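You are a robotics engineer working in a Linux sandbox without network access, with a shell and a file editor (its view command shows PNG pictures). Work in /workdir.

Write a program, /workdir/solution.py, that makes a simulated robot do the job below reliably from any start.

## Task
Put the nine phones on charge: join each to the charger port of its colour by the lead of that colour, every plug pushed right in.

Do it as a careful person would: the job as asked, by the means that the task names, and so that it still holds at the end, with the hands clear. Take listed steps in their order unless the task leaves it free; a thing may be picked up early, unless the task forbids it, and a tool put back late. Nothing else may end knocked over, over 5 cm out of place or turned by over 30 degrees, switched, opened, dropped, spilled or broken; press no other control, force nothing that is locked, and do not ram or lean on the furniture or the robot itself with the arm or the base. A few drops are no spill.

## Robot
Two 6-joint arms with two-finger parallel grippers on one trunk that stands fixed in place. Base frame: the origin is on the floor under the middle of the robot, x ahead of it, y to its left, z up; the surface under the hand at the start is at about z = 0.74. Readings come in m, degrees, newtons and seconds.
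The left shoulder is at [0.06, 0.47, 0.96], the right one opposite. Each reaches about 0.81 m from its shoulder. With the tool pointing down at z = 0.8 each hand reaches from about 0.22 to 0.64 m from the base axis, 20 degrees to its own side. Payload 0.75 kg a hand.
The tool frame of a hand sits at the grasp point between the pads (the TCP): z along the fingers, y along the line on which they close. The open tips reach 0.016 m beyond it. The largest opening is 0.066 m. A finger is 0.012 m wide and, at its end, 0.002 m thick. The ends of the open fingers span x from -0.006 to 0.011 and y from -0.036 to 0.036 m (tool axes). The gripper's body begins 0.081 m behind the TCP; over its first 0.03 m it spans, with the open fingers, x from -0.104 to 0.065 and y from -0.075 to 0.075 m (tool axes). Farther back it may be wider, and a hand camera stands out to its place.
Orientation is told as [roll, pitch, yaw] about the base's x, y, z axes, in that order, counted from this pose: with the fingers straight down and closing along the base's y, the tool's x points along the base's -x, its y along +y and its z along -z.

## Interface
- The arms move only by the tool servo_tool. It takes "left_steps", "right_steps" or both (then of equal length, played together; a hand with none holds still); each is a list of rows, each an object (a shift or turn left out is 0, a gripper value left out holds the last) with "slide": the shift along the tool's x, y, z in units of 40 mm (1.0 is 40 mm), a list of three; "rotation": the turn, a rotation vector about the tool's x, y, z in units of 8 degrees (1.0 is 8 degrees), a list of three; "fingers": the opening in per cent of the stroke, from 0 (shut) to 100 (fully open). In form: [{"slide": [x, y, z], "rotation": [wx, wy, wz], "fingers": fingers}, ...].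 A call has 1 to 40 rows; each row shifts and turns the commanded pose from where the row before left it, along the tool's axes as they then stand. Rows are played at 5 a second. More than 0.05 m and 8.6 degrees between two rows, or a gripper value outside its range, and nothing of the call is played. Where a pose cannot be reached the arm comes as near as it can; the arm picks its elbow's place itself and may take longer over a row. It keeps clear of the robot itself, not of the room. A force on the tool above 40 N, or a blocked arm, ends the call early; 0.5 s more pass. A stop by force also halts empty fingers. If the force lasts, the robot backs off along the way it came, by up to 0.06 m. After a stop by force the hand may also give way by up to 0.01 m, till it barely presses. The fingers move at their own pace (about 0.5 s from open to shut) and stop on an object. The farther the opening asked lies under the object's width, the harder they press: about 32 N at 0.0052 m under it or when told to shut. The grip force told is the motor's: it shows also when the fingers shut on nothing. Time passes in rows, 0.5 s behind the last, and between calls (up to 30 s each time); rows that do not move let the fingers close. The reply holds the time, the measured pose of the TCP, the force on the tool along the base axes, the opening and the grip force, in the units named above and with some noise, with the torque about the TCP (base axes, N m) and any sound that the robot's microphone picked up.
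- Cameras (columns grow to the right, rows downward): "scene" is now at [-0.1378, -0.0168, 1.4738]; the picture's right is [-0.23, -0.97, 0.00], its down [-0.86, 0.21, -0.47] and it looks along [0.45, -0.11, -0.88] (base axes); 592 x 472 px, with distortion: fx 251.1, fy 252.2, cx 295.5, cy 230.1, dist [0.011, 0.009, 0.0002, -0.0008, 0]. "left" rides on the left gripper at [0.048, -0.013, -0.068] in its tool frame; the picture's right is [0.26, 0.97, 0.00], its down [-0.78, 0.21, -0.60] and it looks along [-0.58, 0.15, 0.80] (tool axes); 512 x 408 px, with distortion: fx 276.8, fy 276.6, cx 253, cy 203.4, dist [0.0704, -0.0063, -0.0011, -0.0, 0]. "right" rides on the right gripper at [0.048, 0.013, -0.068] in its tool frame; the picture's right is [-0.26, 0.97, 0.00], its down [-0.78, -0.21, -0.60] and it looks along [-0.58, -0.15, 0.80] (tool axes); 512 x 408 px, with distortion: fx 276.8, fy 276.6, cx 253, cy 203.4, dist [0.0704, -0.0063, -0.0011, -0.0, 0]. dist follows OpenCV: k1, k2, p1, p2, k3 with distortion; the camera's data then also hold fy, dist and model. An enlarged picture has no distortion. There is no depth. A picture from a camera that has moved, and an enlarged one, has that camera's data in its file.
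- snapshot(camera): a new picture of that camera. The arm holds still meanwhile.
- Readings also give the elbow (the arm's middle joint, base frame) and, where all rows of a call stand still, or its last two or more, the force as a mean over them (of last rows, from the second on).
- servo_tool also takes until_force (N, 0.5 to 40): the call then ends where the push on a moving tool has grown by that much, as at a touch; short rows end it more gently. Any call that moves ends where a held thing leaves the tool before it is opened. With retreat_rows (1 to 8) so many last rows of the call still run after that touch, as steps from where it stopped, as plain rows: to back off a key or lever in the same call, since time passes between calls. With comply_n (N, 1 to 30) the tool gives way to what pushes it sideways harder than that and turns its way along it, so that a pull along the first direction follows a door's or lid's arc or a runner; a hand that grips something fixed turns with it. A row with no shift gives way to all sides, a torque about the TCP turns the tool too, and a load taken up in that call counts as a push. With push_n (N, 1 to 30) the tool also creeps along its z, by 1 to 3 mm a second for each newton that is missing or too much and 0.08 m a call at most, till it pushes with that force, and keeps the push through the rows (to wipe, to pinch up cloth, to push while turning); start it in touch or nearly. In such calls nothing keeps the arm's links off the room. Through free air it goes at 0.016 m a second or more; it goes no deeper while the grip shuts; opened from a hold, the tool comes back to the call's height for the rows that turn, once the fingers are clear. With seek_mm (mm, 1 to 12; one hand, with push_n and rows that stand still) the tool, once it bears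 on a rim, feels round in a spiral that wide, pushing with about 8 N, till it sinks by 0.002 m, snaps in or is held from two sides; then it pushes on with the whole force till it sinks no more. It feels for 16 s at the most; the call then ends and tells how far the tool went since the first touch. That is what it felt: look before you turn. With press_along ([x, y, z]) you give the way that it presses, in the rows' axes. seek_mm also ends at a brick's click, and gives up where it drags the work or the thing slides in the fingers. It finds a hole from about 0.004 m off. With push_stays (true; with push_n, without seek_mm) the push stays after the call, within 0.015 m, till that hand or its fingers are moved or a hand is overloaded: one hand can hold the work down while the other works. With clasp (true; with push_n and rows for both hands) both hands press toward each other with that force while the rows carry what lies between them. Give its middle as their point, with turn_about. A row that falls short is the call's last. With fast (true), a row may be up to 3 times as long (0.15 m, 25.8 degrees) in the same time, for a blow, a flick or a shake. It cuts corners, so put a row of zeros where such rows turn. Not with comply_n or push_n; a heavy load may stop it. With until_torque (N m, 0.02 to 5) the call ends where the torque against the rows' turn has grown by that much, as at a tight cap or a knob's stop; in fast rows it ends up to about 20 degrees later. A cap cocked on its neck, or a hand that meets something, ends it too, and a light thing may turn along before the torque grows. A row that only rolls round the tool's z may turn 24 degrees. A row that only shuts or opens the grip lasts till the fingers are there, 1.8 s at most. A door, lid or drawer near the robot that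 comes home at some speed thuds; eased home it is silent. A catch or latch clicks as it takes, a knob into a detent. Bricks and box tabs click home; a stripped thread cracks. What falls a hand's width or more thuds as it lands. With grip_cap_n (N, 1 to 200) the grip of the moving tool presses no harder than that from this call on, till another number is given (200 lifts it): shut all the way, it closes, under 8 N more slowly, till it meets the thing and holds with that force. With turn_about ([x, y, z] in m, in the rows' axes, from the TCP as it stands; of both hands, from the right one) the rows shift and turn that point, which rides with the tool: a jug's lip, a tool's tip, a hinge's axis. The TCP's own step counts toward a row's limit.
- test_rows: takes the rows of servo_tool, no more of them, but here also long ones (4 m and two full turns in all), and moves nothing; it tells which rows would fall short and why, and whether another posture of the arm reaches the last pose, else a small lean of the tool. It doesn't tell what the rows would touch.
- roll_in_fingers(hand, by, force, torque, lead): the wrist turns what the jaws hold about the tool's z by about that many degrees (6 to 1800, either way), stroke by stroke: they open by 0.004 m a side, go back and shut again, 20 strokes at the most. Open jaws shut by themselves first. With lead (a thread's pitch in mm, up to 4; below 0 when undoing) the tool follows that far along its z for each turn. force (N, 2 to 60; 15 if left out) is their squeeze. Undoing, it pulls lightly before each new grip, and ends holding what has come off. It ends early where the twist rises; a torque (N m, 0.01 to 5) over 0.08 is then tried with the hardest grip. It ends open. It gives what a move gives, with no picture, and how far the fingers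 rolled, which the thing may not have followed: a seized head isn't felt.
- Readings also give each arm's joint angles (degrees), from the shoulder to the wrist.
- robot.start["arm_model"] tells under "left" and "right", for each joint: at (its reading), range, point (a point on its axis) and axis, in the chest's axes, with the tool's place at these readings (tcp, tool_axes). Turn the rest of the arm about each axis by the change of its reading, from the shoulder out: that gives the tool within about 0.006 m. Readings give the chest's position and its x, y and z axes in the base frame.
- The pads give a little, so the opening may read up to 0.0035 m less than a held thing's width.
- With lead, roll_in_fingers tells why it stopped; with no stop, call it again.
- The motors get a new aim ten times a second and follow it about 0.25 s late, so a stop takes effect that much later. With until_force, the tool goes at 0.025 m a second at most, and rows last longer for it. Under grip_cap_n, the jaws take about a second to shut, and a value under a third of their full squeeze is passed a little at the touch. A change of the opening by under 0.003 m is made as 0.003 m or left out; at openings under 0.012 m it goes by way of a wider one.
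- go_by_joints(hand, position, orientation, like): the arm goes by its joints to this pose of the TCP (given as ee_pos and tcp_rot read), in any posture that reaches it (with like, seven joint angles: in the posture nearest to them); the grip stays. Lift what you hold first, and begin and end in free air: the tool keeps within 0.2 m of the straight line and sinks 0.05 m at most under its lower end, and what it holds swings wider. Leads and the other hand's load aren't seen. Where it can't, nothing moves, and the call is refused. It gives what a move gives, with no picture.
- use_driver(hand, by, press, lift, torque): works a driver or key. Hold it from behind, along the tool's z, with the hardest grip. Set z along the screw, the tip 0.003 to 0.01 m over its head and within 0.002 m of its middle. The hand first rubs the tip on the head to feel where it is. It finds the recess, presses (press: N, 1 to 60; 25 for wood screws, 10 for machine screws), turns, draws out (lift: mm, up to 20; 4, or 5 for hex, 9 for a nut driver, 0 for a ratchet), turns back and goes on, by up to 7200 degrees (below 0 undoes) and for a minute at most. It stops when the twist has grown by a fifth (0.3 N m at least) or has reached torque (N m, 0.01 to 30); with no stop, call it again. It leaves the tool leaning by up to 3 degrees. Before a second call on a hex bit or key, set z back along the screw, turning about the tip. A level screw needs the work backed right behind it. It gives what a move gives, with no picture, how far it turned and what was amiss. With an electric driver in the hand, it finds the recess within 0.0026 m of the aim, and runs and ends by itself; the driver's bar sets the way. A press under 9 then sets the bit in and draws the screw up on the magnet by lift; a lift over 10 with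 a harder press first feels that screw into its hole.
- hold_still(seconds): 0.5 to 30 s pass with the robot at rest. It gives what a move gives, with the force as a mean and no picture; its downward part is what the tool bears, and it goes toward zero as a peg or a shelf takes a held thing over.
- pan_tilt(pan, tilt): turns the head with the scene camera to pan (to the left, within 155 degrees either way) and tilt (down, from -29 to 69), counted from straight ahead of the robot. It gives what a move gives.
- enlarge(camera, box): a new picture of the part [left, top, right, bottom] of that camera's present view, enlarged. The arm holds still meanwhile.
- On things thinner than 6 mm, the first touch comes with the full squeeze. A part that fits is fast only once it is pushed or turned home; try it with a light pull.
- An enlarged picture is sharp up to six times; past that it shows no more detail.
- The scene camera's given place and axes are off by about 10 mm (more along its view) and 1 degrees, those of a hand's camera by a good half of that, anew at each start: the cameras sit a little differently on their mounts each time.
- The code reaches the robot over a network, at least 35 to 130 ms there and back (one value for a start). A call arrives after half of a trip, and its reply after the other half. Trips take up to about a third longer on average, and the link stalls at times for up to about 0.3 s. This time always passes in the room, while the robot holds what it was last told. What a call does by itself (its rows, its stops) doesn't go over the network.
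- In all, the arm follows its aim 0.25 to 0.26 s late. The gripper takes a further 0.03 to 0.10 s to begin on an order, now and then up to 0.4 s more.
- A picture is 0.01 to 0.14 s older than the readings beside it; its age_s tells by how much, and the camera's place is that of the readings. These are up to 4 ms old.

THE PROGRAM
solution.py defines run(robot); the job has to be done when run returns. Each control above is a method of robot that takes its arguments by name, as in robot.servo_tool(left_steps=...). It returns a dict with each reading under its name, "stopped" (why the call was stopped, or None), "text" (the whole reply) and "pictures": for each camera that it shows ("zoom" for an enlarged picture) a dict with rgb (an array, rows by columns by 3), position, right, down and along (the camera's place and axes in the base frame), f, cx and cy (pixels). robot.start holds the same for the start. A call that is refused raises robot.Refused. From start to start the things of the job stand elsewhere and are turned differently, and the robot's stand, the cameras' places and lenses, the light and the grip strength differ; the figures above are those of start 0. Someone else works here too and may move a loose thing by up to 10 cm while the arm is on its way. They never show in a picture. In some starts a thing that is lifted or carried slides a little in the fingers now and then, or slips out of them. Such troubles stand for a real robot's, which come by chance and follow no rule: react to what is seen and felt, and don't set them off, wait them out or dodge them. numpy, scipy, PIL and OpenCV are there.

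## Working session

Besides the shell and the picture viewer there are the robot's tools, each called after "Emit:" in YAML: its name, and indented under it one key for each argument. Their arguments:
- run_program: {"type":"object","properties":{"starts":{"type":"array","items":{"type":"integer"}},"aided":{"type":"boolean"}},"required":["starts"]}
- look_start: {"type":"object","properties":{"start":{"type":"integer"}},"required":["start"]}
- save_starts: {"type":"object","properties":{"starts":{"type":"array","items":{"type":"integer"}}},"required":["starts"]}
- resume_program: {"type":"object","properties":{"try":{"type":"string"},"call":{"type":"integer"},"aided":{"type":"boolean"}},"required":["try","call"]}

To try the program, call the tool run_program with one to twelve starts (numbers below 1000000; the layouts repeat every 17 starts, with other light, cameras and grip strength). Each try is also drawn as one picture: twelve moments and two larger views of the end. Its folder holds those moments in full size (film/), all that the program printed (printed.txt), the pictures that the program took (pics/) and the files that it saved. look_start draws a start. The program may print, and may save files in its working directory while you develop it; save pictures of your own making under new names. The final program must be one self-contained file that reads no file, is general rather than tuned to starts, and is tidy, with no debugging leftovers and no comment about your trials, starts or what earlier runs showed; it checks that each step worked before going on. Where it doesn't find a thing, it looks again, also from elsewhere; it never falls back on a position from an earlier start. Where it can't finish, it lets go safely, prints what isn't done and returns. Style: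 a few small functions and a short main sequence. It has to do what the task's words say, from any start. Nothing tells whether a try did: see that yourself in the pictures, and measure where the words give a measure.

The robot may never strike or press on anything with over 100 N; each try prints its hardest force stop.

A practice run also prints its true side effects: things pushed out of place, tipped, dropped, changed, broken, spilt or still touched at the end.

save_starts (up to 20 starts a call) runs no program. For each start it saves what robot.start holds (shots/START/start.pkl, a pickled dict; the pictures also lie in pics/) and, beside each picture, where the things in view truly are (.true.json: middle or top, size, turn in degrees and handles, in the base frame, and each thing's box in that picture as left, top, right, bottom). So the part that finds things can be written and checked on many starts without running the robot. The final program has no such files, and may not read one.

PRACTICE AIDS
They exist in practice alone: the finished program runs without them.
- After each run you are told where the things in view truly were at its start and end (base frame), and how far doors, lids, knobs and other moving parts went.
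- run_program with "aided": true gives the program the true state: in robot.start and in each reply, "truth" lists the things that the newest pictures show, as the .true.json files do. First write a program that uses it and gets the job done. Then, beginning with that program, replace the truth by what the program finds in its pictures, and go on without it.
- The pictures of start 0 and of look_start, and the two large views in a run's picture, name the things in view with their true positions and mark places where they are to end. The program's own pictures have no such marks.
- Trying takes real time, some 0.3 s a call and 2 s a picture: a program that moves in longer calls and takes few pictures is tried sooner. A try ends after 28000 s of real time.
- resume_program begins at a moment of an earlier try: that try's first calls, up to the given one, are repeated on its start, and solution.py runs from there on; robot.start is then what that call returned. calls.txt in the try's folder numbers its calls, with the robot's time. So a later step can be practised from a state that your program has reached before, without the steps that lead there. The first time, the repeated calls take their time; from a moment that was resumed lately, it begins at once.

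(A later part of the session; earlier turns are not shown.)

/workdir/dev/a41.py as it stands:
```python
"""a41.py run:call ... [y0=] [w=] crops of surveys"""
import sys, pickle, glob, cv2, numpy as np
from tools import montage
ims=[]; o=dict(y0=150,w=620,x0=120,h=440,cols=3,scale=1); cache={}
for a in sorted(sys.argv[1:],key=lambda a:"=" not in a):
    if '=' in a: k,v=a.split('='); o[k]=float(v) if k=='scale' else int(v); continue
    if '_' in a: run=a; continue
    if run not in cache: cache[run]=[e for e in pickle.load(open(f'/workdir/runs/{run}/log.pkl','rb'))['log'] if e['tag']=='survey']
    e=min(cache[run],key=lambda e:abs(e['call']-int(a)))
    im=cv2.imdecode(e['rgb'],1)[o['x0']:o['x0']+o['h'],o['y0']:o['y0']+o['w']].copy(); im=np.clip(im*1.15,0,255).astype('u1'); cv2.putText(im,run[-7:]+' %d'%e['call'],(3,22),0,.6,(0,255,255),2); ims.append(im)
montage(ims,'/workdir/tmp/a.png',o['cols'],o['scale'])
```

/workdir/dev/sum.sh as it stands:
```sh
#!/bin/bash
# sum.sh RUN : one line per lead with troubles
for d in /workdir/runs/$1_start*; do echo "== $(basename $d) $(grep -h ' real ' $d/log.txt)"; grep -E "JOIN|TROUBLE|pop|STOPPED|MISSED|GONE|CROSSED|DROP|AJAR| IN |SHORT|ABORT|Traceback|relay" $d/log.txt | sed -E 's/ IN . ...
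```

Emit:
run_program:
  starts: [107,110,103,104]

```text
start 107: the program ran to its end; ended at 1768 s after 1501 calls; force stops 0; side effects: none; picture: runs/038_start107/film.png
truly, at the start (base frame, m): red charging lead middle [0.295, 0.07, 0.742]; red large plug middle [0.36, 0.12, 0.744], turned -67.0 degrees; red small plug middle [0.374, 0.081, 0.743], turned -67.0 degrees; blue charging lead middle [0.414, -0.357, 0.745]; blue large plug middle [0.489, -0.324, 0.744], turned -82.0 degrees; blue small plug middle [0.492, -0.366, 0.743], turned -82.0 degrees; yellow charging lead middle [0.306, 0.385, 0.742]; yellow large plug middle [0.385, 0.364, 0.744], turned -119.0 degrees; yellow small plug middle [0.362, 0.329, 0.743], turned -119.0 degrees; green charging lead middle [0.543, -0.387, 0.742]; green large plug middle [0.615, -0.349, 0.744], turned -77.0 degrees; green small plug middle [0.623, -0.391, 0.743], turned -77.0 degrees; pink charging lead middle [0.319, -0.285, 0.742]; pink large plug middle [0.394, -0.317, 0.744], turned -128.0 degrees; pink small plug middle [0.366, -0.349, 0.743], turned -128.0 degrees; orange charging lead middle [0.579, 0.187, 0.742]
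truly, at the end (base frame, m): red charging lead middle [0.42, 0.085, 0.77]; red large plug middle [0.47, 0.102, 0.762], turned -90.0 degrees; red small plug middle [0.51, 0.102, 0.797], turned -90.0 degrees; blue charging lead middle [0.455, 0.045, 0.799]; blue large plug middle [0.47, 0.059, 0.762], turned -90.0 degrees; yellow charging lead middle [0.425, -0.006, 0.765]; yellow large plug middle [0.47, 0.016, 0.762], turned -90.0 degrees; yellow small plug middle [0.51, 0.016, 0.797], turned -90.0 degrees; green charging lead middle [0.452, -0.047, 0.805]; pink charging lead middle [0.427, -0.091, 0.76]; pink large plug middle [0.47, -0.07, 0.762], turned -90.0 degrees; orange charging lead middle [0.457, -0.13, 0.788]; orange large plug middle [0.469, -0.113, 0.761], turned -90.0 degrees; orange small plug middle [0.55, -0.113, 0.835], turned -90.0 degrees; teal charging lead middle [0.422, -0.174, 0.765]; white charging lead middle [0.455, -0.214, 0.79]
Not done: the green large plug is not in its port.

start 110: the program ran to its end; ended at 1464 s after 1274 calls; force stops 1, the hardest at 40 N; side effects: none; picture: runs/038_start110/film.png
truly, at the start (base frame, m): red charging lead middle [0.345, 0.186, 0.742]; red large plug middle [0.427, 0.194, 0.744], turned -99.0 degrees; red small plug middle [0.418, 0.153, 0.743], turned -99.0 degrees; blue charging lead middle [0.463, -0.43, 0.742]; blue large plug middle [0.531, -0.385, 0.744], turned -72.0 degrees; blue small plug middle [0.542, -0.426, 0.743], turned -72.0 degrees; yellow charging lead middle [0.263, 0.291, 0.742]; yellow large plug middle [0.344, 0.301, 0.744], turned -97.0 degrees; yellow small plug middle [0.336, 0.26, 0.743], turned -97.0 degrees; green charging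 lead middle [0.565, -0.586, 0.742]; green large plug middle [0.623, -0.529, 0.744], turned -60.0 degrees; green small plug middle [0.642, -0.566, 0.743], turned -60.0 degrees; pink charging lead middle [0.344, -0.381, 0.742]; pink large plug middle [0.405, -0.326, 0.744], turned -62.0 degrees; pink small plug middle [0.422, -0.364, 0.743], turned -62.0 degrees; orange charging lead middle [0.56, 0.164, 0.742]
truly, at the end (base frame, m): red charging lead middle [0.421, 0.032, 0.773]; red large plug middle [0.47, 0.052, 0.762], turned -90.0 degrees; red small plug middle [0.51, 0.053, 0.797], turned -90.0 degrees; blue charging lead middle [0.456, -0.006, 0.793]; blue large plug middle [0.47, 0.009, 0.762], turned -90.0 degrees; yellow charging lead middle [0.422, -0.055, 0.769]; yellow large plug middle [0.47, -0.034, 0.762], turned -90.0 degrees; yellow small plug middle [0.51, -0.034, 0.797], turned -90.0 degrees; green charging lead middle [0.454, -0.092, 0.791]; green large plug middle [0.47, -0.077, 0.762], turned -90.0 degrees; pink charging lead middle [0.421, -0.142, 0.773]; pink large plug middle [0.47, -0.12, 0.762], turned -90.0 degrees; orange charging lead middle [0.455, -0.177, 0.787]; orange large plug middle [0.47, -0.163, 0.762], turned -90.0 degrees; orange small plug middle [0.55, -0.163, 0.835], turned -90.0 degrees; teal charging lead middle [0.422, -0.225, 0.766]

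start 103: the program ran to its end; ended at 1319 s after 1197 calls; force stops 0; side effects: none; picture: runs/038_start103/film.png
truly, at the start (base frame, m): red charging lead middle [0.256, 0.225, 0.742]; red large plug middle [0.336, 0.243, 0.744], turned -92.0 degrees; red small plug middle [0.332, 0.201, 0.743], turned -92.0 degrees; blue charging lead middle [0.425, -0.268, 0.742]; blue large plug middle [0.484, -0.236, 0.744], turned -74.0 degrees; blue small plug middle [0.493, -0.277, 0.743], turned -74.0 degrees; yellow charging lead middle [0.317, 0.405, 0.742]; yellow large plug middle [0.392, 0.438, 0.744], turned -81.0 degrees; yellow small plug middle [0.397, 0.396, 0.743], turned -81.0 degrees; green charging lead middle [0.449, -0.407, 0.742]; green large plug middle [0.523, -0.372, 0.744], turned -79.0 degrees; green small plug middle [0.529, -0.414, 0.743], turned -79.0 degrees; pink charging lead middle [0.307, -0.14, 0.742]; pink large plug middle [0.385, -0.114, 0.744], turned -86.0 degrees; pink small plug middle [0.385, -0.156, 0.743], turned -86.0 degrees; orange charging lead middle [0.603, 0.286, 0.742]
truly, at the end (base frame, m): red charging lead middle [0.426, 0.181, 0.762]; red large plug middle [0.469, 0.202, 0.762], turned -90.0 degrees; blue charging lead middle [0.455, 0.162, 0.802]; blue large plug middle [0.47, 0.159, 0.762], turned -90.0 degrees; yellow charging lead middle [0.422, 0.096, 0.768]; yellow large plug middle [0.47, 0.116, 0.762], turned -90.0 degrees; yellow small plug middle [0.51, 0.116, 0.797], turned -90.0 degrees; green charging lead middle [0.455, 0.06, 0.795]; green large plug middle [0.47, 0.073, 0.762], turned -90.0 degrees; pink charging lead middle [0.423, 0.008, 0.768]; pink large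 plug middle [0.469, 0.03, 0.762], turned -90.0 degrees; orange charging lead middle [0.454, -0.024, 0.791]; orange large plug middle [0.469, -0.013, 0.762], turned -91.0 degrees; orange small plug middle [0.55, -0.013, 0.835], turned -90.0 degrees; teal charging lead middle [0.433, -0.067, 0.768]; teal large plug middle [0.47, -0.056, 0.762], turned -90.0 degrees

start 104: the program ran to its end; ended at 1737 s after 1545 calls; force stops 0; side effects: none; picture: runs/038_start104/film.png
truly, at the start (base frame, m): red charging lead middle [0.239, 0.317, 0.742]; red large plug middle [0.319, 0.299, 0.744], turned -118.0 degrees; red small plug middle [0.297, 0.263, 0.743], turned -118.0 degrees; blue charging lead middle [0.498, -0.336, 0.742]; blue large plug middle [0.567, -0.292, 0.744], turned -72.0 degrees; blue small plug middle [0.577, -0.333, 0.743], turned -72.0 degrees; yellow charging lead middle [0.308, 0.342, 0.742]; yellow large plug middle [0.384, 0.359, 0.744], turned -84.0 degrees; yellow small plug middle [0.386, 0.317, 0.743], turned -84.0 degrees; green charging lead middle [0.482, -0.458, 0.742]; green large plug middle [0.556, -0.422, 0.744], turned -79.0 degrees; green small plug middle [0.562, -0.464, 0.743], turned -79.0 degrees; pink charging lead middle [0.236, -0.226, 0.742]; pink large plug middle [0.302, -0.179, 0.744], turned -69.0 degrees; pink small plug middle [0.315, -0.219, 0.743], turned -69.0 degrees; orange charging lead middle [0.409, 0.281, 0.742]
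truly, at the end (base frame, m): red charging lead middle [0.373, 0.13, 0.77]; red large plug middle [0.42, 0.152, 0.762], turned -90.0 degrees; red small plug middle [0.46, 0.152, 0.797], turned -90.0 degrees; blue charging lead middle [0.406, 0.078, 0.795]; blue large plug middle [0.42, 0.109, 0.762], turned -90.0 degrees; blue small plug middle [0.5, 0.109, 0.834], turned -90.0 degrees; yellow charging lead middle [0.369, 0.055, 0.764]; yellow large plug middle [0.419, 0.066, 0.761], turned -91.0 degrees; yellow small plug middle [0.46, 0.066, 0.796], turned -90.0 degrees; green charging lead middle [0.471, 0.076, 0.825]; green large plug middle [0.418, 0.051, 0.771], turned -80.0 degrees; green small plug middle [0.5, 0.025, 0.835], turned -94.0 degrees; pink charging lead middle [0.372, -0.042, 0.77]; pink large plug middle [0.42, -0.02, 0.762], turned -90.0 degrees; pink small plug middle [0.46, -0.02, 0.797], turned -90.0 degrees; orange charging lead middle [0.405, -0.079, 0.789]
Not done: the green large plug is not in its port.
```

```bash
cd /workdir; dev/sum.sh 038; grep -h DROP runs/038*/log.txt
```

```text
== 038_start103 1197 real 2738 cpu 104
(pink) 61 DROP-carry-large (white) (white) (orange) (orange) (teal) (teal) 218 red: + 279 DROP-fetch_end-small 285 red: 301 DROP-line_up-small 307 red: + 344 blue: (blue) m + + 461 yellow: 483 DROP-line_up-large 489 yellow: 506 DROP-carry-large 512 yellow: 532 DROP-carry-large 538 yellow: 556 DROP-carry-large 562 yellow: + + 645 green: (green) + m + 764 pink: + + 851 orange: + + 936 teal: + + 1020 white: + + 1107 purple: + + 
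== 038_start104 1545 real 3411 cpu 116
(white) (orange) (orange) (teal) (teal) 173 red: (red) m + + 285 blue: (blue) 305 DROP-carry-large 311 blue: 332 DROP-carry-large 338 blue: (white) 359 DROP-carry-large 365 blue: (white*) 385 DROP-carry-cable 391 blue: (white) 411 DROP-carry-large 417 yellow: (blue) 460 DROP-carry-large 466 yellow: 490 DROP-line_up-large 496 yellow: + + 582 green: + m + 675 pink: + m + 768 orange: + + 850 teal: (teal) + + 952 white: + + 1040 purple: (purple) + + 1145 blue: + 1231 TEXT 1382.9 heard: snap, pop m 1235 TEXT 1387.7 heard: pop m m m + 1302 GONE the green large 1331 green: 1352 ! green lead is not in view 1353 green: 1373 ! green lead is not in view 1374 green: 1394 ! green lead is not in view 1395 green: 1415 ! green lead is not in view 1416 green: 1436 ! green lead is not in view 1437 green: 1457 ! green lead is not in view 1458 green: 1478 ! green lead is not in view 1479 green: 1499 ! green lead is not in view 1500 green: 1520 ! green lead is not in view 1521 green: 1541 ! green lead is not in view 
== 038_start107 1501 real 3443 cpu 130
(red) (white) (yellow) (yellow) (orange) (orange) (teal) (teal) 242 red: + 302 DROP-fetch_end-small 308 red: + 345 blue: (blue) 364 DROP-carry-large 370 blue: (blue) + + 477 yellow: + + 565 green: (orange) + + 671 pink: 688 DROP-carry-large 694 pink: 712 DROP-carry-large 718 pink: (pink) 737 DROP-carry-large 743 pink: 761 TEXT 923.9 heard: pop + + 844 GONE the green large 850 orange: + + 933 teal: 953 DROP-carry-large 959 teal: (teal*) 998 DROP-carry-large 1004 teal: (teal) 1015 ! teal large is not where it was 1016 teal: (teal*) m + + 1126 white: + + 1206 purple: + + 1287 green: 1308 ! green lead is not in view 1309 green: 1329 ! green lead is not in view 1330 green: 1350 ! green lead is not in view 1351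 green: 1371 ! green lead is not in view 1372 green: 1392 ! green lead is not in view 1393 green: 1413 ! green lead is not in view 1414 green: 1434 ! green lead is not in view 1435 green: 1455 ! green lead is not in view 1456 green: 1476 ! green lead is not in view 1477 green: 1497 ! green lead is not in view 
== 038_start110 1274 real 2983 cpu 107
(yellow) (yellow) (orange) (orange) (teal) (teal) 193 red: m + 265 DROP-line_up-small 271 red: 276 TROUBLE no grip fits 277 red: 287 ! red small is not where it was 288 red: 293 TROUBLE no grip fits 294 red: 307 TEXT 410.0 heard: pop + + 380 blue: 400 DROP-carry-large 406 blue: (blue*) 445 DROP-carry-large 451 blue: + 514 DROP-line_up-small 520 blue: m + 568 yellow: (white) + m m m + 706 green: (white) 728 DROP-carry-large 734 green: 750 DROP-carry-large 756 green: + 818 DROP-line_up-small 824 green: + 860 pink: + + 947 orange: + + 1027 teal: + + 1107 white: + + 1191 purple: + + 
61 DROP carry large plug 10 10 [ 172.15 -487.78   53.87]
279 DROP fetch_end small plug 1 3 [-91.93  47.56   8.89]
301 DROP line_up small plug 6 9 [-42.89 102.25  51.93]
483 DROP line_up large plug 1 2 [-50.95  36.29  42.99]
506 DROP carry large plug 3 13 [-52.38  51.62  92.75]
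532 DROP carry large plug 5 10 [-30.04  13.33 170.02]
556 DROP carry large plug 4 10 [-28.35  15.18 179.96]
305 DROP carry large plug 3 10 [-36.09 -20.38 211.57]
332 DROP carry large plug 13 20 [-67.46  23.1  269.83]
359 DROP carry large plug 7 31 [ 235.85 -482.49  242.06]
385 DROP carry cable 12 13 [ 138.8  -309.82   51.67]
411 DROP carry large plug 6 10 [ 226.53 -301.2   148.54]
460 DROP carry large plug 3 26 [-46.01 388.    35.08]
490 DROP line_up large plug 1 2 [-59.03  55.86   7.81]
302 DROP fetch_end small plug 3 3 [-58.49  79.33  47.25]
364 DROP carry large plug 2 19 [   3.71 -250.97   56.65]
688 DROP carry large plug 10 17 [ -88.67 -223.96  280.72]
712 DROP carry large plug 7 22 [ -66.19 -220.19  237.48]
737 DROP carry large plug 5 10 [-39.18 -49.05 172.66]
953 DROP carry large plug 14 20 [ -38.32 -310.36  279.07]
998 DROP carry large plug 14 14 [ -24.77 -157.71  277.57]
265 DROP line_up small plug 2 3 [ -9.1  157.37  38.47]
400 DROP carry large plug 12 22 [ -63.12 -235.    286.33]
445 DROP carry large plug 11 13 [-70.36  62.22 275.07]
514 DROP line_up small plug 5 5 [ 26.79 109.43  89.01]
728 DROP carry large plug 5 10 [ 258.14 -308.1   159.42]
750 DROP carry large plug 1 28 [ 130.99 -407.99   22.27]
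818 DROP line_up small plug 3 7 [-42.91 -36.97  85.53]
```

```bash
cd /workdir/dev; python a41.py 038_start107 675 698 722 747 770 790 854 1290 038_start104 1149 1175 1200 1334 y0=330 w=620 x0=150 h=400 cols=3 scale=0.8;  f() { echo "--- $1 $2-$3"; awk -v a=$2 -v b=$3 '$1>=a && $1<=b' ../runs/038_start$1/log.txt | grep -vE " gap |press [159]" | cut -c1-150; }; f 107 743 768; f 104 1195 1240
```

```text
--- 107 743-768
743 === JOIN pink 687.3 905.2
749 locate pink {'large plug': (array([-38.52, -42.48]), -60), 'small plug': (array([-85.04, -79.6 ]), -60)}
752    fit 0.99 [-2.54  0.89  0.78 -0.84  9.05 -2.27]
752    spot 0.87 [-1.24 -2.2   0.78]
752   pick right 30 [-39.78 -44.68 -16.2 ] [  3.03   8.89 -50.5 ]
754    fit 0.65 [ 0.03  0.07 -0.21  0.07  0.06 -0.23]
758    at grip [-0.48 -0.55  0.02  0.04 -0.05  0.1 ] [-0.2, -0.1, 3.1]
761   TEXT 923.9 heard: pop
766    held 1.0 [-0.37  0.01 -0.01 -0.16  0.2  -0.27] 0.015
766    viewpoint (-20, 4, 0) 6.0
768    port 0.99 0.93 [-1.5  -2.76  0.68 -0.19  0.03 -0.  ] nose [-18.56   7.58  -0.51]
768    viewpoint (-13, 4, -2) 6.0
--- 104 1195-1240
1196 locate blue {'small plug': (array([-71.36,   2.62]), -48)}
1199    fit 1.0 [ 0.49  1.44 -0.33 -0.82 -0.18  1.24]
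1199    spot 0.88 [-0.79 -3.57 -0.33]
1199   pick left 25 [-72.24  -0.93 -18.05] [ -0.85   0.19 -48.26]
1201    fit 1.0 [ 0.27 -0.03  0.88 -0.11  0.51  0.02]
1207    at grip [ 0.08  1.58 -0.5  -0.13 -0.12  0.3 ] [-3.5, 6.7, 3.2]
1212    held 0.69 [-1.03 -0.    1.17  0.03 -0.14  0.05] 0.0108
1212    viewpoint (-20, -10, -6) 5.3
1214    port 0.74 1.0 [-0.07 -0.28 -0.17 -0.07  0.    0.  ] nose [-25.37 -15.41  -8.27]
1214    viewpoint (-13, -8, -6) 4.2
1216    port 0.72 1.0 [-0.29 -0.06 -0.09 -0.07  0.01  0.01] nose [-18.18 -12.85  -6.35]
1229    press 21 [ 3.47 -0.97 -0.06] [-23.5, 0.6, -3.1] 0
1230    press 25 [ 4.29 -0.72 -0.15] [-25.1, 1.8, -2.0] 0
1231   TEXT 1382.9 heard: snap, pop
1231    press 29 [ 8.19 -1.13 -0.3 ] [-34.8, 9.2, -0.6] 0
1232    press 33 [ 8.36 -1.21 -0.43] [-37.1, 11.3, 1.3] 0
1233 MISSED [ 7.76 -1.63  0.14] [0.3 0. ] -0.7
1235   TEXT 1387.7 heard: pop
1235    pull 5 [-0.47  3.62  1.68] 2
1236    pull 9 [-8.94  3.75 -2.93] 2
```

```bash
cd /workdir; ls; wc -l src/*.py
```

```text
__pycache__
build.sh
dev
old
pics
runs
shots
solution.py
src
start0
tmp
   83 src/a_geom.py
  235 src/b_arm.py
   83 src/c_model.py
  368 src/d_vision.py
   45 src/dbg.py
  102 src/e_hand.py
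  375 src/f_work.py
   76 src/g_scene.py
  318 src/h_job.py
 1685 total
```

```bash
cd /workdir; cat src/h_job.py
```

```text
# ---------------------------------------------------------------- the job

# The work goes from left to right, each lead's large plug first: its small one then lies flat, on the free side.
FRONT = 0.27   # half the width of the strip before the charger, which the joined leads need
# Where a lead's large plug may be laid down: before the charger, or on either side of the station.
SPOTS = [(x * MM, y * MM) for x in range(-90, 241, 30) for y in range(-480, 541, 15) if x < -40 or not -285 < y < 330]


def before_port(colour, kind, aside=0.03):
    """Where a plug waits on the table for its port."""
    return lying(kind, -0.048, port_place(colour, kind)[1, 3] - aside - SPAN * (kind is SMALL))


def upside_down(plugs):
    """Whether a lead lies with its small plug to the left of its large one."""
    return len(plugs) == 2 and difference(plugs[LARGE], plugs[SMALL])[1] > 0.015 and plugs[LARGE][:3, 0] @ plugs[SMALL][:3, 0] > 0.3


class Job:
    def __init__(self, robot):
        self.left, self.right = self.hands = [Hand(robot, side) for side in ("left", "right")]
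        self.seats, self.known, self.snags, self.pops, self.patience = {}, {}, Counter(), 0, 40
        self.robot, self.scene = robot, Scene(robot)

    @property
    def middle(self):
        """The strip before the charger that both hands reach."""
        return -0.11 - self.right.station[1, 3], 0.05 - self.right.station[1, 3]

    def find_station(self):
        for hand in self.hands:
            hand.park()
            hand.anchor(hand.goal)
        self.scene.find_station()

    def calibrate(self, hand):
        self.clear_hands()
        hand.find_fingers(self.scene.station)
        hand.calibrate(self.scene.station)

    def clear_hands(self, working=None):
        for hand in self.hands:
            if hand is not working:
                hand.park()

    def survey(self):
        self.clear_hands()
        self.scene.survey(self.seats)

    def loose(self, colour):
        return [kind for kind in (LARGE, SMALL) if (colour, kind) not in self.seats]

    def note_seat(self, colour, kind, seat):
        """Note that a plug is in, or with None that it is not."""
        self.seats = {plug: seat for plug, seat in {**self.seats, (colour, kind): seat}.items() if seat}
        boxes = [port_place(*plug)[:3, 3] + np.array([[-32, -8, -21], [0, 8, 4]]) * MM for plug in self.seats]
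        self.left.obstacles = self.right.obstacles = np.array([*STATION, *boxes])

    def search(self, colour):
        """Look for a lead's plugs with the hands' cameras, over the whole table."""
        for hand in self.hands:
            self.clear_hands(hand)
            for x, y in ((-0.08, 0.08), (-0.08, 0.3), (0.12, 0.34), (0.28, 0.34)):
                middle = apply(hand.station, (x, y * hand.sign, 0.004 - PORT_HEIGHT))
                pose = hand.eased(hand_pose(middle + (-0.08, 0, 0.2), 10))
                if hand.strain(pose) < np.inf:
                    hand.travel(pose)
                    plugs = best_plugs(hand.blobs(colour, middle, 0.15), self.loose(colour))
                    if plugs:
                        return {kind: inv(hand.station) @ pose for kind, pose in plugs.items()}
        raise Trouble("the %s lead is not in view" % NAMES[colour])

    def locate(self, colour):
        """Where the loose plugs of a lead lie; a lead that is all loose may show no more than its cable."""
        self.survey()
        plugs = self.scene.plugs(colour, self.loose(colour))
        if not plugs and (len(self.loose(colour)) == 1 or next(self.scene.cable(colour), None) is None):
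            plugs = self.search(colour)
        say('locate', NAMES[colour], {k.name: (p[:2, 3] * 1e3, round(np.degrees(heading_of(p)))) for k, p in plugs.items()}) #DBG
        return plugs

    def table_grips(self, kind, place):
        return {**self.left.table_grips(kind, place), **self.right.table_grips(kind, place)}

    def port_grips(self, colour, kind):
        return {**self.left.port_grips(colour, kind), **self.right.port_grips(colour, kind)}

    def spot_grips(self, kind, place):
        """The grips with which a thing can be laid down here with ease."""
        key = kind, place.round(3).tobytes()
            self.known[key] = {(hand, lean): cost for (hand, lean), cost in self.table_grips(kind, place).items()
                               if hand.strain(hand.station @ place @ grip_pose(kind, lean)) < 1}

    def handles(self, colour, kind, place):
        """What each grip on a plug costs; it counts against the grip if cables lie close or it has failed before."""
        extra = self.scene.hemmed(colour, kind, place) + 2 * self.snags[colour, kind]
        return {grip: cost + extra + self.snags[colour, kind, grip] for grip, cost in self.table_grips(kind, place).items()}

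    def pick(self, colour, kind, place, wanted):
        hand, lean = grip = cheapest(common(self.handles(colour, kind, place), wanted))
        self.clear_hands(hand)
        self.snags.update([(colour, kind), (colour, kind, grip)])
        if kind is CABLE:
            hand.pick_cable(colour, place, lean)
        else:
            hand.pick(colour, kind, place, lean, wanted)
        self.snags[colour, kind] = self.snags[colour, LARGE] = 0
        self.snags[colour, kind, grip] -= 1
        return hand

    def takers(self, colour):
        """The hands that can bring a lead to its port; the right one can always pass it on."""
        costs = self.port_grips(colour, LARGE)
        return {hand for (hand, _), cost in costs.items() if cost < max(2, min(costs.values()) + 0.1)} | {self.right}

    def way_on(self, x, y, wanted, takers, strip):
        """What it costs to go on from a lead whose large plug lies here, if that strip before the charger is needed first."""
        grips = self.spot_grips(LARGE, lying(LARGE, x, y))
        if not any(hand in takers for hand, _ in grips):
            return 60
        if strip is None:
            return min(common(grips, wanted).values(), default=12)
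        return min(common(grips, wanted).values(), default=4) + 6 * (abs(y) < FRONT) + 25 * (strip[0] - 0.025 < y < FRONT + 0.03)

    def holds_on(self, colour, plugs):
        """The ways to take a lead up: the cost, the kind and place of the hold, and where that is to lie from the large plug's spot.

        The cable serves where the large plug is hard to get at, and to turn over a lead that lies upside down."""
        holds = [(0, LARGE, plugs[LARGE], frame())] if LARGE in plugs and not upside_down(plugs) else []
        for rank, place in enumerate(self.scene.cable(colour)):
            holds += [(3 + rank / 3, CABLE, place @ frame(turn=turn * Z), frame(BEND, (turn + (upside_down(plugs) - 0.5) * np.pi) * Z))
                      for turn in (0, np.pi)]
        return holds

    def plan_relay(self, colour, plugs, strip):
        """The kind and place of the hold by which to take a lead, and where to lay that."""
        wanted = self.port_grips(colour, LARGE)
        takers = self.takers(colour) if strip else {hand for hand, _ in wanted}
        taken = min([port_place(*plug)[1, 3] - 0.07 for plug in self.seats], default=1)
        spots = sorted((self.scene.crowding(colour, x, y) + abs(x + 0.06) * 2 + abs(y) * 2, x, y)
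                       for x, y in SPOTS if not taken < y < FRONT + 0.03)
        holds = [(extra, self.handles(colour, kind, place), kind, place, offset) for extra, kind, place, offset in self.holds_on(colour, plugs)]
        for _, handles, kind, place, offset in sorted(holds, key=lambda hold: hold[0] + min(hold[1].values(), default=np.inf)):
            best = np.inf, None
            for least, x, y in spots if handles else ():
                goal = lying(kind, x, y) @ offset
                ways = common(handles, self.spot_grips(kind, goal)) if least < best[0] else {}
                if ways:
                    cost = least + min(ways.values()) + self.way_on(x, y, wanted, takers, strip)
                    best = min(best, (cost, goal), key=lambda option: option[0])
            if best[1] is not None:
                say('relay', NAMES[colour], strip and np.round(strip, 2), round(best[0], 1), kind.name, 'FLIP' * bool(upside_down(plugs)), place[:2, 3] * 1e3, round(np.degrees(heading_of(place))), '->', best[1][:2, 3] * 1e3, round(np.degrees(heading_of(best[1])))) #DBG
                return kind, place, best[1]
        raise Trouble("no hand can take the %s lead" % NAMES[colour])

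    def relay(self, colour, plugs, strip=None):
        """Lay a lead somewhere better: outside that strip, or else within reach of a hand that can plug it in."""
        kind, place, goal = self.plan_relay(colour, plugs, strip)
        hand = self.pick(colour, kind, place, self.spot_grips(kind, goal))
        hand.carry(goal)
        hand.check_grip(colour)
        hand.set_down(goal)

    def in_reach(self, colour, plugs):
        takers = self.takers(colour)
        return any(hand in takers for kind, plug in plugs.items() for hand, _ in self.table_grips(kind, plug))

    def park_lead(self, colour, strip):
        """Lay a lead outside a strip before the charger, where it needs no handing over from left to right any more."""
        for _ in range(4):
            plugs = self.locate(colour)
            if self.in_reach(colour, plugs) and colour not in self.scene.lying_in(strip):
                return
            self.relay(colour, plugs, strip)

    def clear(self, strip, but):
        """Park the loose leads that reach into a strip before the charger."""
        self.survey()
        for colour in self.scene.lying_in(strip):
            if colour != but and len(self.loose(colour)) == 2 and self.snags[colour, "parking"] < 3:
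                self.snags[colour, "parking"] += 1
                self.park_lead(colour, strip)
                self.snags[colour, "parking"] = 0

    def sort_leads(self):
        """While the middle is free, pass to the right hand the leads whose ports only it can reach."""
        self.survey()
        for colour in range(9):
            if not self.in_reach(colour, self.scene.plugs(colour, self.loose(colour))):
                self.clear(self.middle, colour)
                self.park_lead(colour, self.middle)

    def lay_before_port(self, hand, colour):
        """Let the held lead down before its ports, till its small plug is seen to lie on the free side."""
        place = before_port(colour, LARGE, hand.aside(colour) * MM)
        for margin in (0.03, 0.05, 0.08):
            hand.carry(place, margin)
            hand.check_grip(colour)
            self.scene.survey(self.seats, [place[1, 3]])
            if self.scene.shows_right_of(colour, place[1, 3] - 0.04):
                return hand
            say('CROSSED') #DBG
        self.snags.update([(colour, "crossed")] + 4 * [(colour, LARGE, (hand, hand.lean))])
        if self.snags[colour, "crossed"] < 3:
            raise Trouble("the %s lead lies crossed" % NAMES[colour])
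        return hand

    def fetch_lead(self, colour):
        """Take a loose lead by its large plug and bring it before its ports."""
        y, wanted = port_place(colour, LARGE)[1, 3], self.port_grips(colour, LARGE)
        self.clear((min(y - 0.145, self.middle[0]), y + 0.02), colour)
        for bearable in (6, 6, 7, 10, 20):
            plugs = self.locate(colour)
            handles = self.handles(colour, LARGE, plugs[LARGE]) if LARGE in plugs and not upside_down(plugs) else {}
            if min(common(handles, wanted).values(), default=np.inf) < bearable:
                return self.lay_before_port(self.pick(colour, LARGE, plugs[LARGE], wanted), colour)
            self.relay(colour, plugs)
        raise Trouble("the %s lead cannot be brought to its port" % NAMES[colour])

    def fetch_end(self, colour, kind):
        """Take the loose plug of a lead whose other end is in, and raise it to its port's height."""
        home, wanted = before_port(colour, kind), self.port_grips(colour, kind)
        self.snags[colour, "end"] += 1
        place = self.locate(colour)[kind]
        if not common(self.table_grips(kind, place), wanted):
            hand = self.pick(colour, kind, place, self.table_grips(kind, home))
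            hand.move(hand.eased(shifted(hand.pose, 0.03 * Z)), shifted(hand.station @ home @ inv(hand.held), 0.03 * Z), step=0.02)
            hand.set_down(home)
            place = home
        hand = self.pick(colour, kind, place, wanted)
        hand.home, self.snags[colour, "end"] = home, 0
        hand.move(hand.eased(shifted(hand.pose, (-0.005, 0, port_place(colour, kind)[2, 3] + PORT_HEIGHT))), step=0.02)
        return hand

    def unplug(self, colour, kind, plug):
        """Take a plug out of its port again."""
        hand, lean, seat = self.seats[colour, kind]
        self.clear_hands(hand)
        hand.hover(kind, plug, lean)
        hand.home = before_port(colour, kind)
        hand.grasp(colour, kind, plug, lean)
        hand.pull_out(seat)
        self.note_seat(colour, kind, None)
        return hand

    def verify(self, colour, kind):
        """Look whether a plug is in its seat; one that is half out is pushed in anew."""
        hand, _, seat = self.seats[colour, kind]
        plug = hand.find_seated(colour, kind, seat)
        if plug is None:
            say('GONE', plug_name(colour, kind)) #DBG
            self.note_seat(colour, kind, None)
        elif difference(seat, plug)[0] < -3.5 * MM:
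            say('AJAR', plug_name(colour, kind)) #DBG
            self.note_seat(colour, kind, self.unplug(colour, kind, plug).insert(colour))

    def verify_all(self):
        """If a plug was heard to come out, look at all that were in."""
        pops = self.left.pops + self.right.pops
        for (colour, kind), (hand, lean, seat) in self.seats.items() if pops > self.pops else ():
            self.clear_hands(hand)
            hand.hover(kind, seat, lean)
            self.verify(colour, kind)
        self.pops = pops

    def push_in(self, hand, colour):
        kind = hand.kind
        self.note_seat(colour, kind, hand.insert(colour))
        self.verify(colour, kind)

    def lay_anew(self, colour):
        """Take out the large plug of a lead whose small one cannot be taken up, and begin with that lead again."""
        seat, self.snags[colour, "end"] = self.seats[colour, LARGE].pose, 0
        hand = self.unplug(colour, LARGE, seat)
        hand.move(hand.eased(hand.pose_for(seat, (-25, -70, 0))), step=0.02)
        self.push_in(self.lay_before_port(hand, colour), colour)

    def join(self, colour):
        say('=== JOIN', NAMES[colour], self.left.reply['time'], self.right.reply['time']) #DBG
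        if self.loose(colour) == [SMALL] and self.snags[colour, "end"] >= 3:
            self.lay_anew(colour)
        for kind in self.loose(colour):
            self.push_in(self.fetch_lead(colour) if len(self.loose(colour)) == 2 else self.fetch_end(colour, kind), colour)

    def attempt(self, step, *arguments):
        """Do a step; after trouble, clear the hands away and begin it again. Tells whether it was done."""
        for _ in range(min(5, self.patience)):
            try:
                step(*arguments)
                return True
            except (Trouble, self.robot.Refused) as trouble:
                say('TROUBLE', trouble) #DBG
                self.patience -= 1
                self.withdraw()
        return False

    def withdraw(self):
        for hand in self.hands * 2:
            with suppress(Trouble, self.robot.Refused):
                hand.withdraw()


def run(robot):
    job = Job(robot)
    if job.attempt(job.find_station) and all(job.attempt(job.calibrate, hand) for hand in job.hands):
        job.attempt(job.sort_leads)
        for colour in list(range(9)) * 3:
            if job.loose(colour):
                job.attempt(job.join, colour)
                job.attempt(job.verify_all)
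    job.withdraw()
    for colour in range(9):
        for kind in job.loose(colour):
            print("Not done: %s is not in its port." % plug_name(colour, kind))
```

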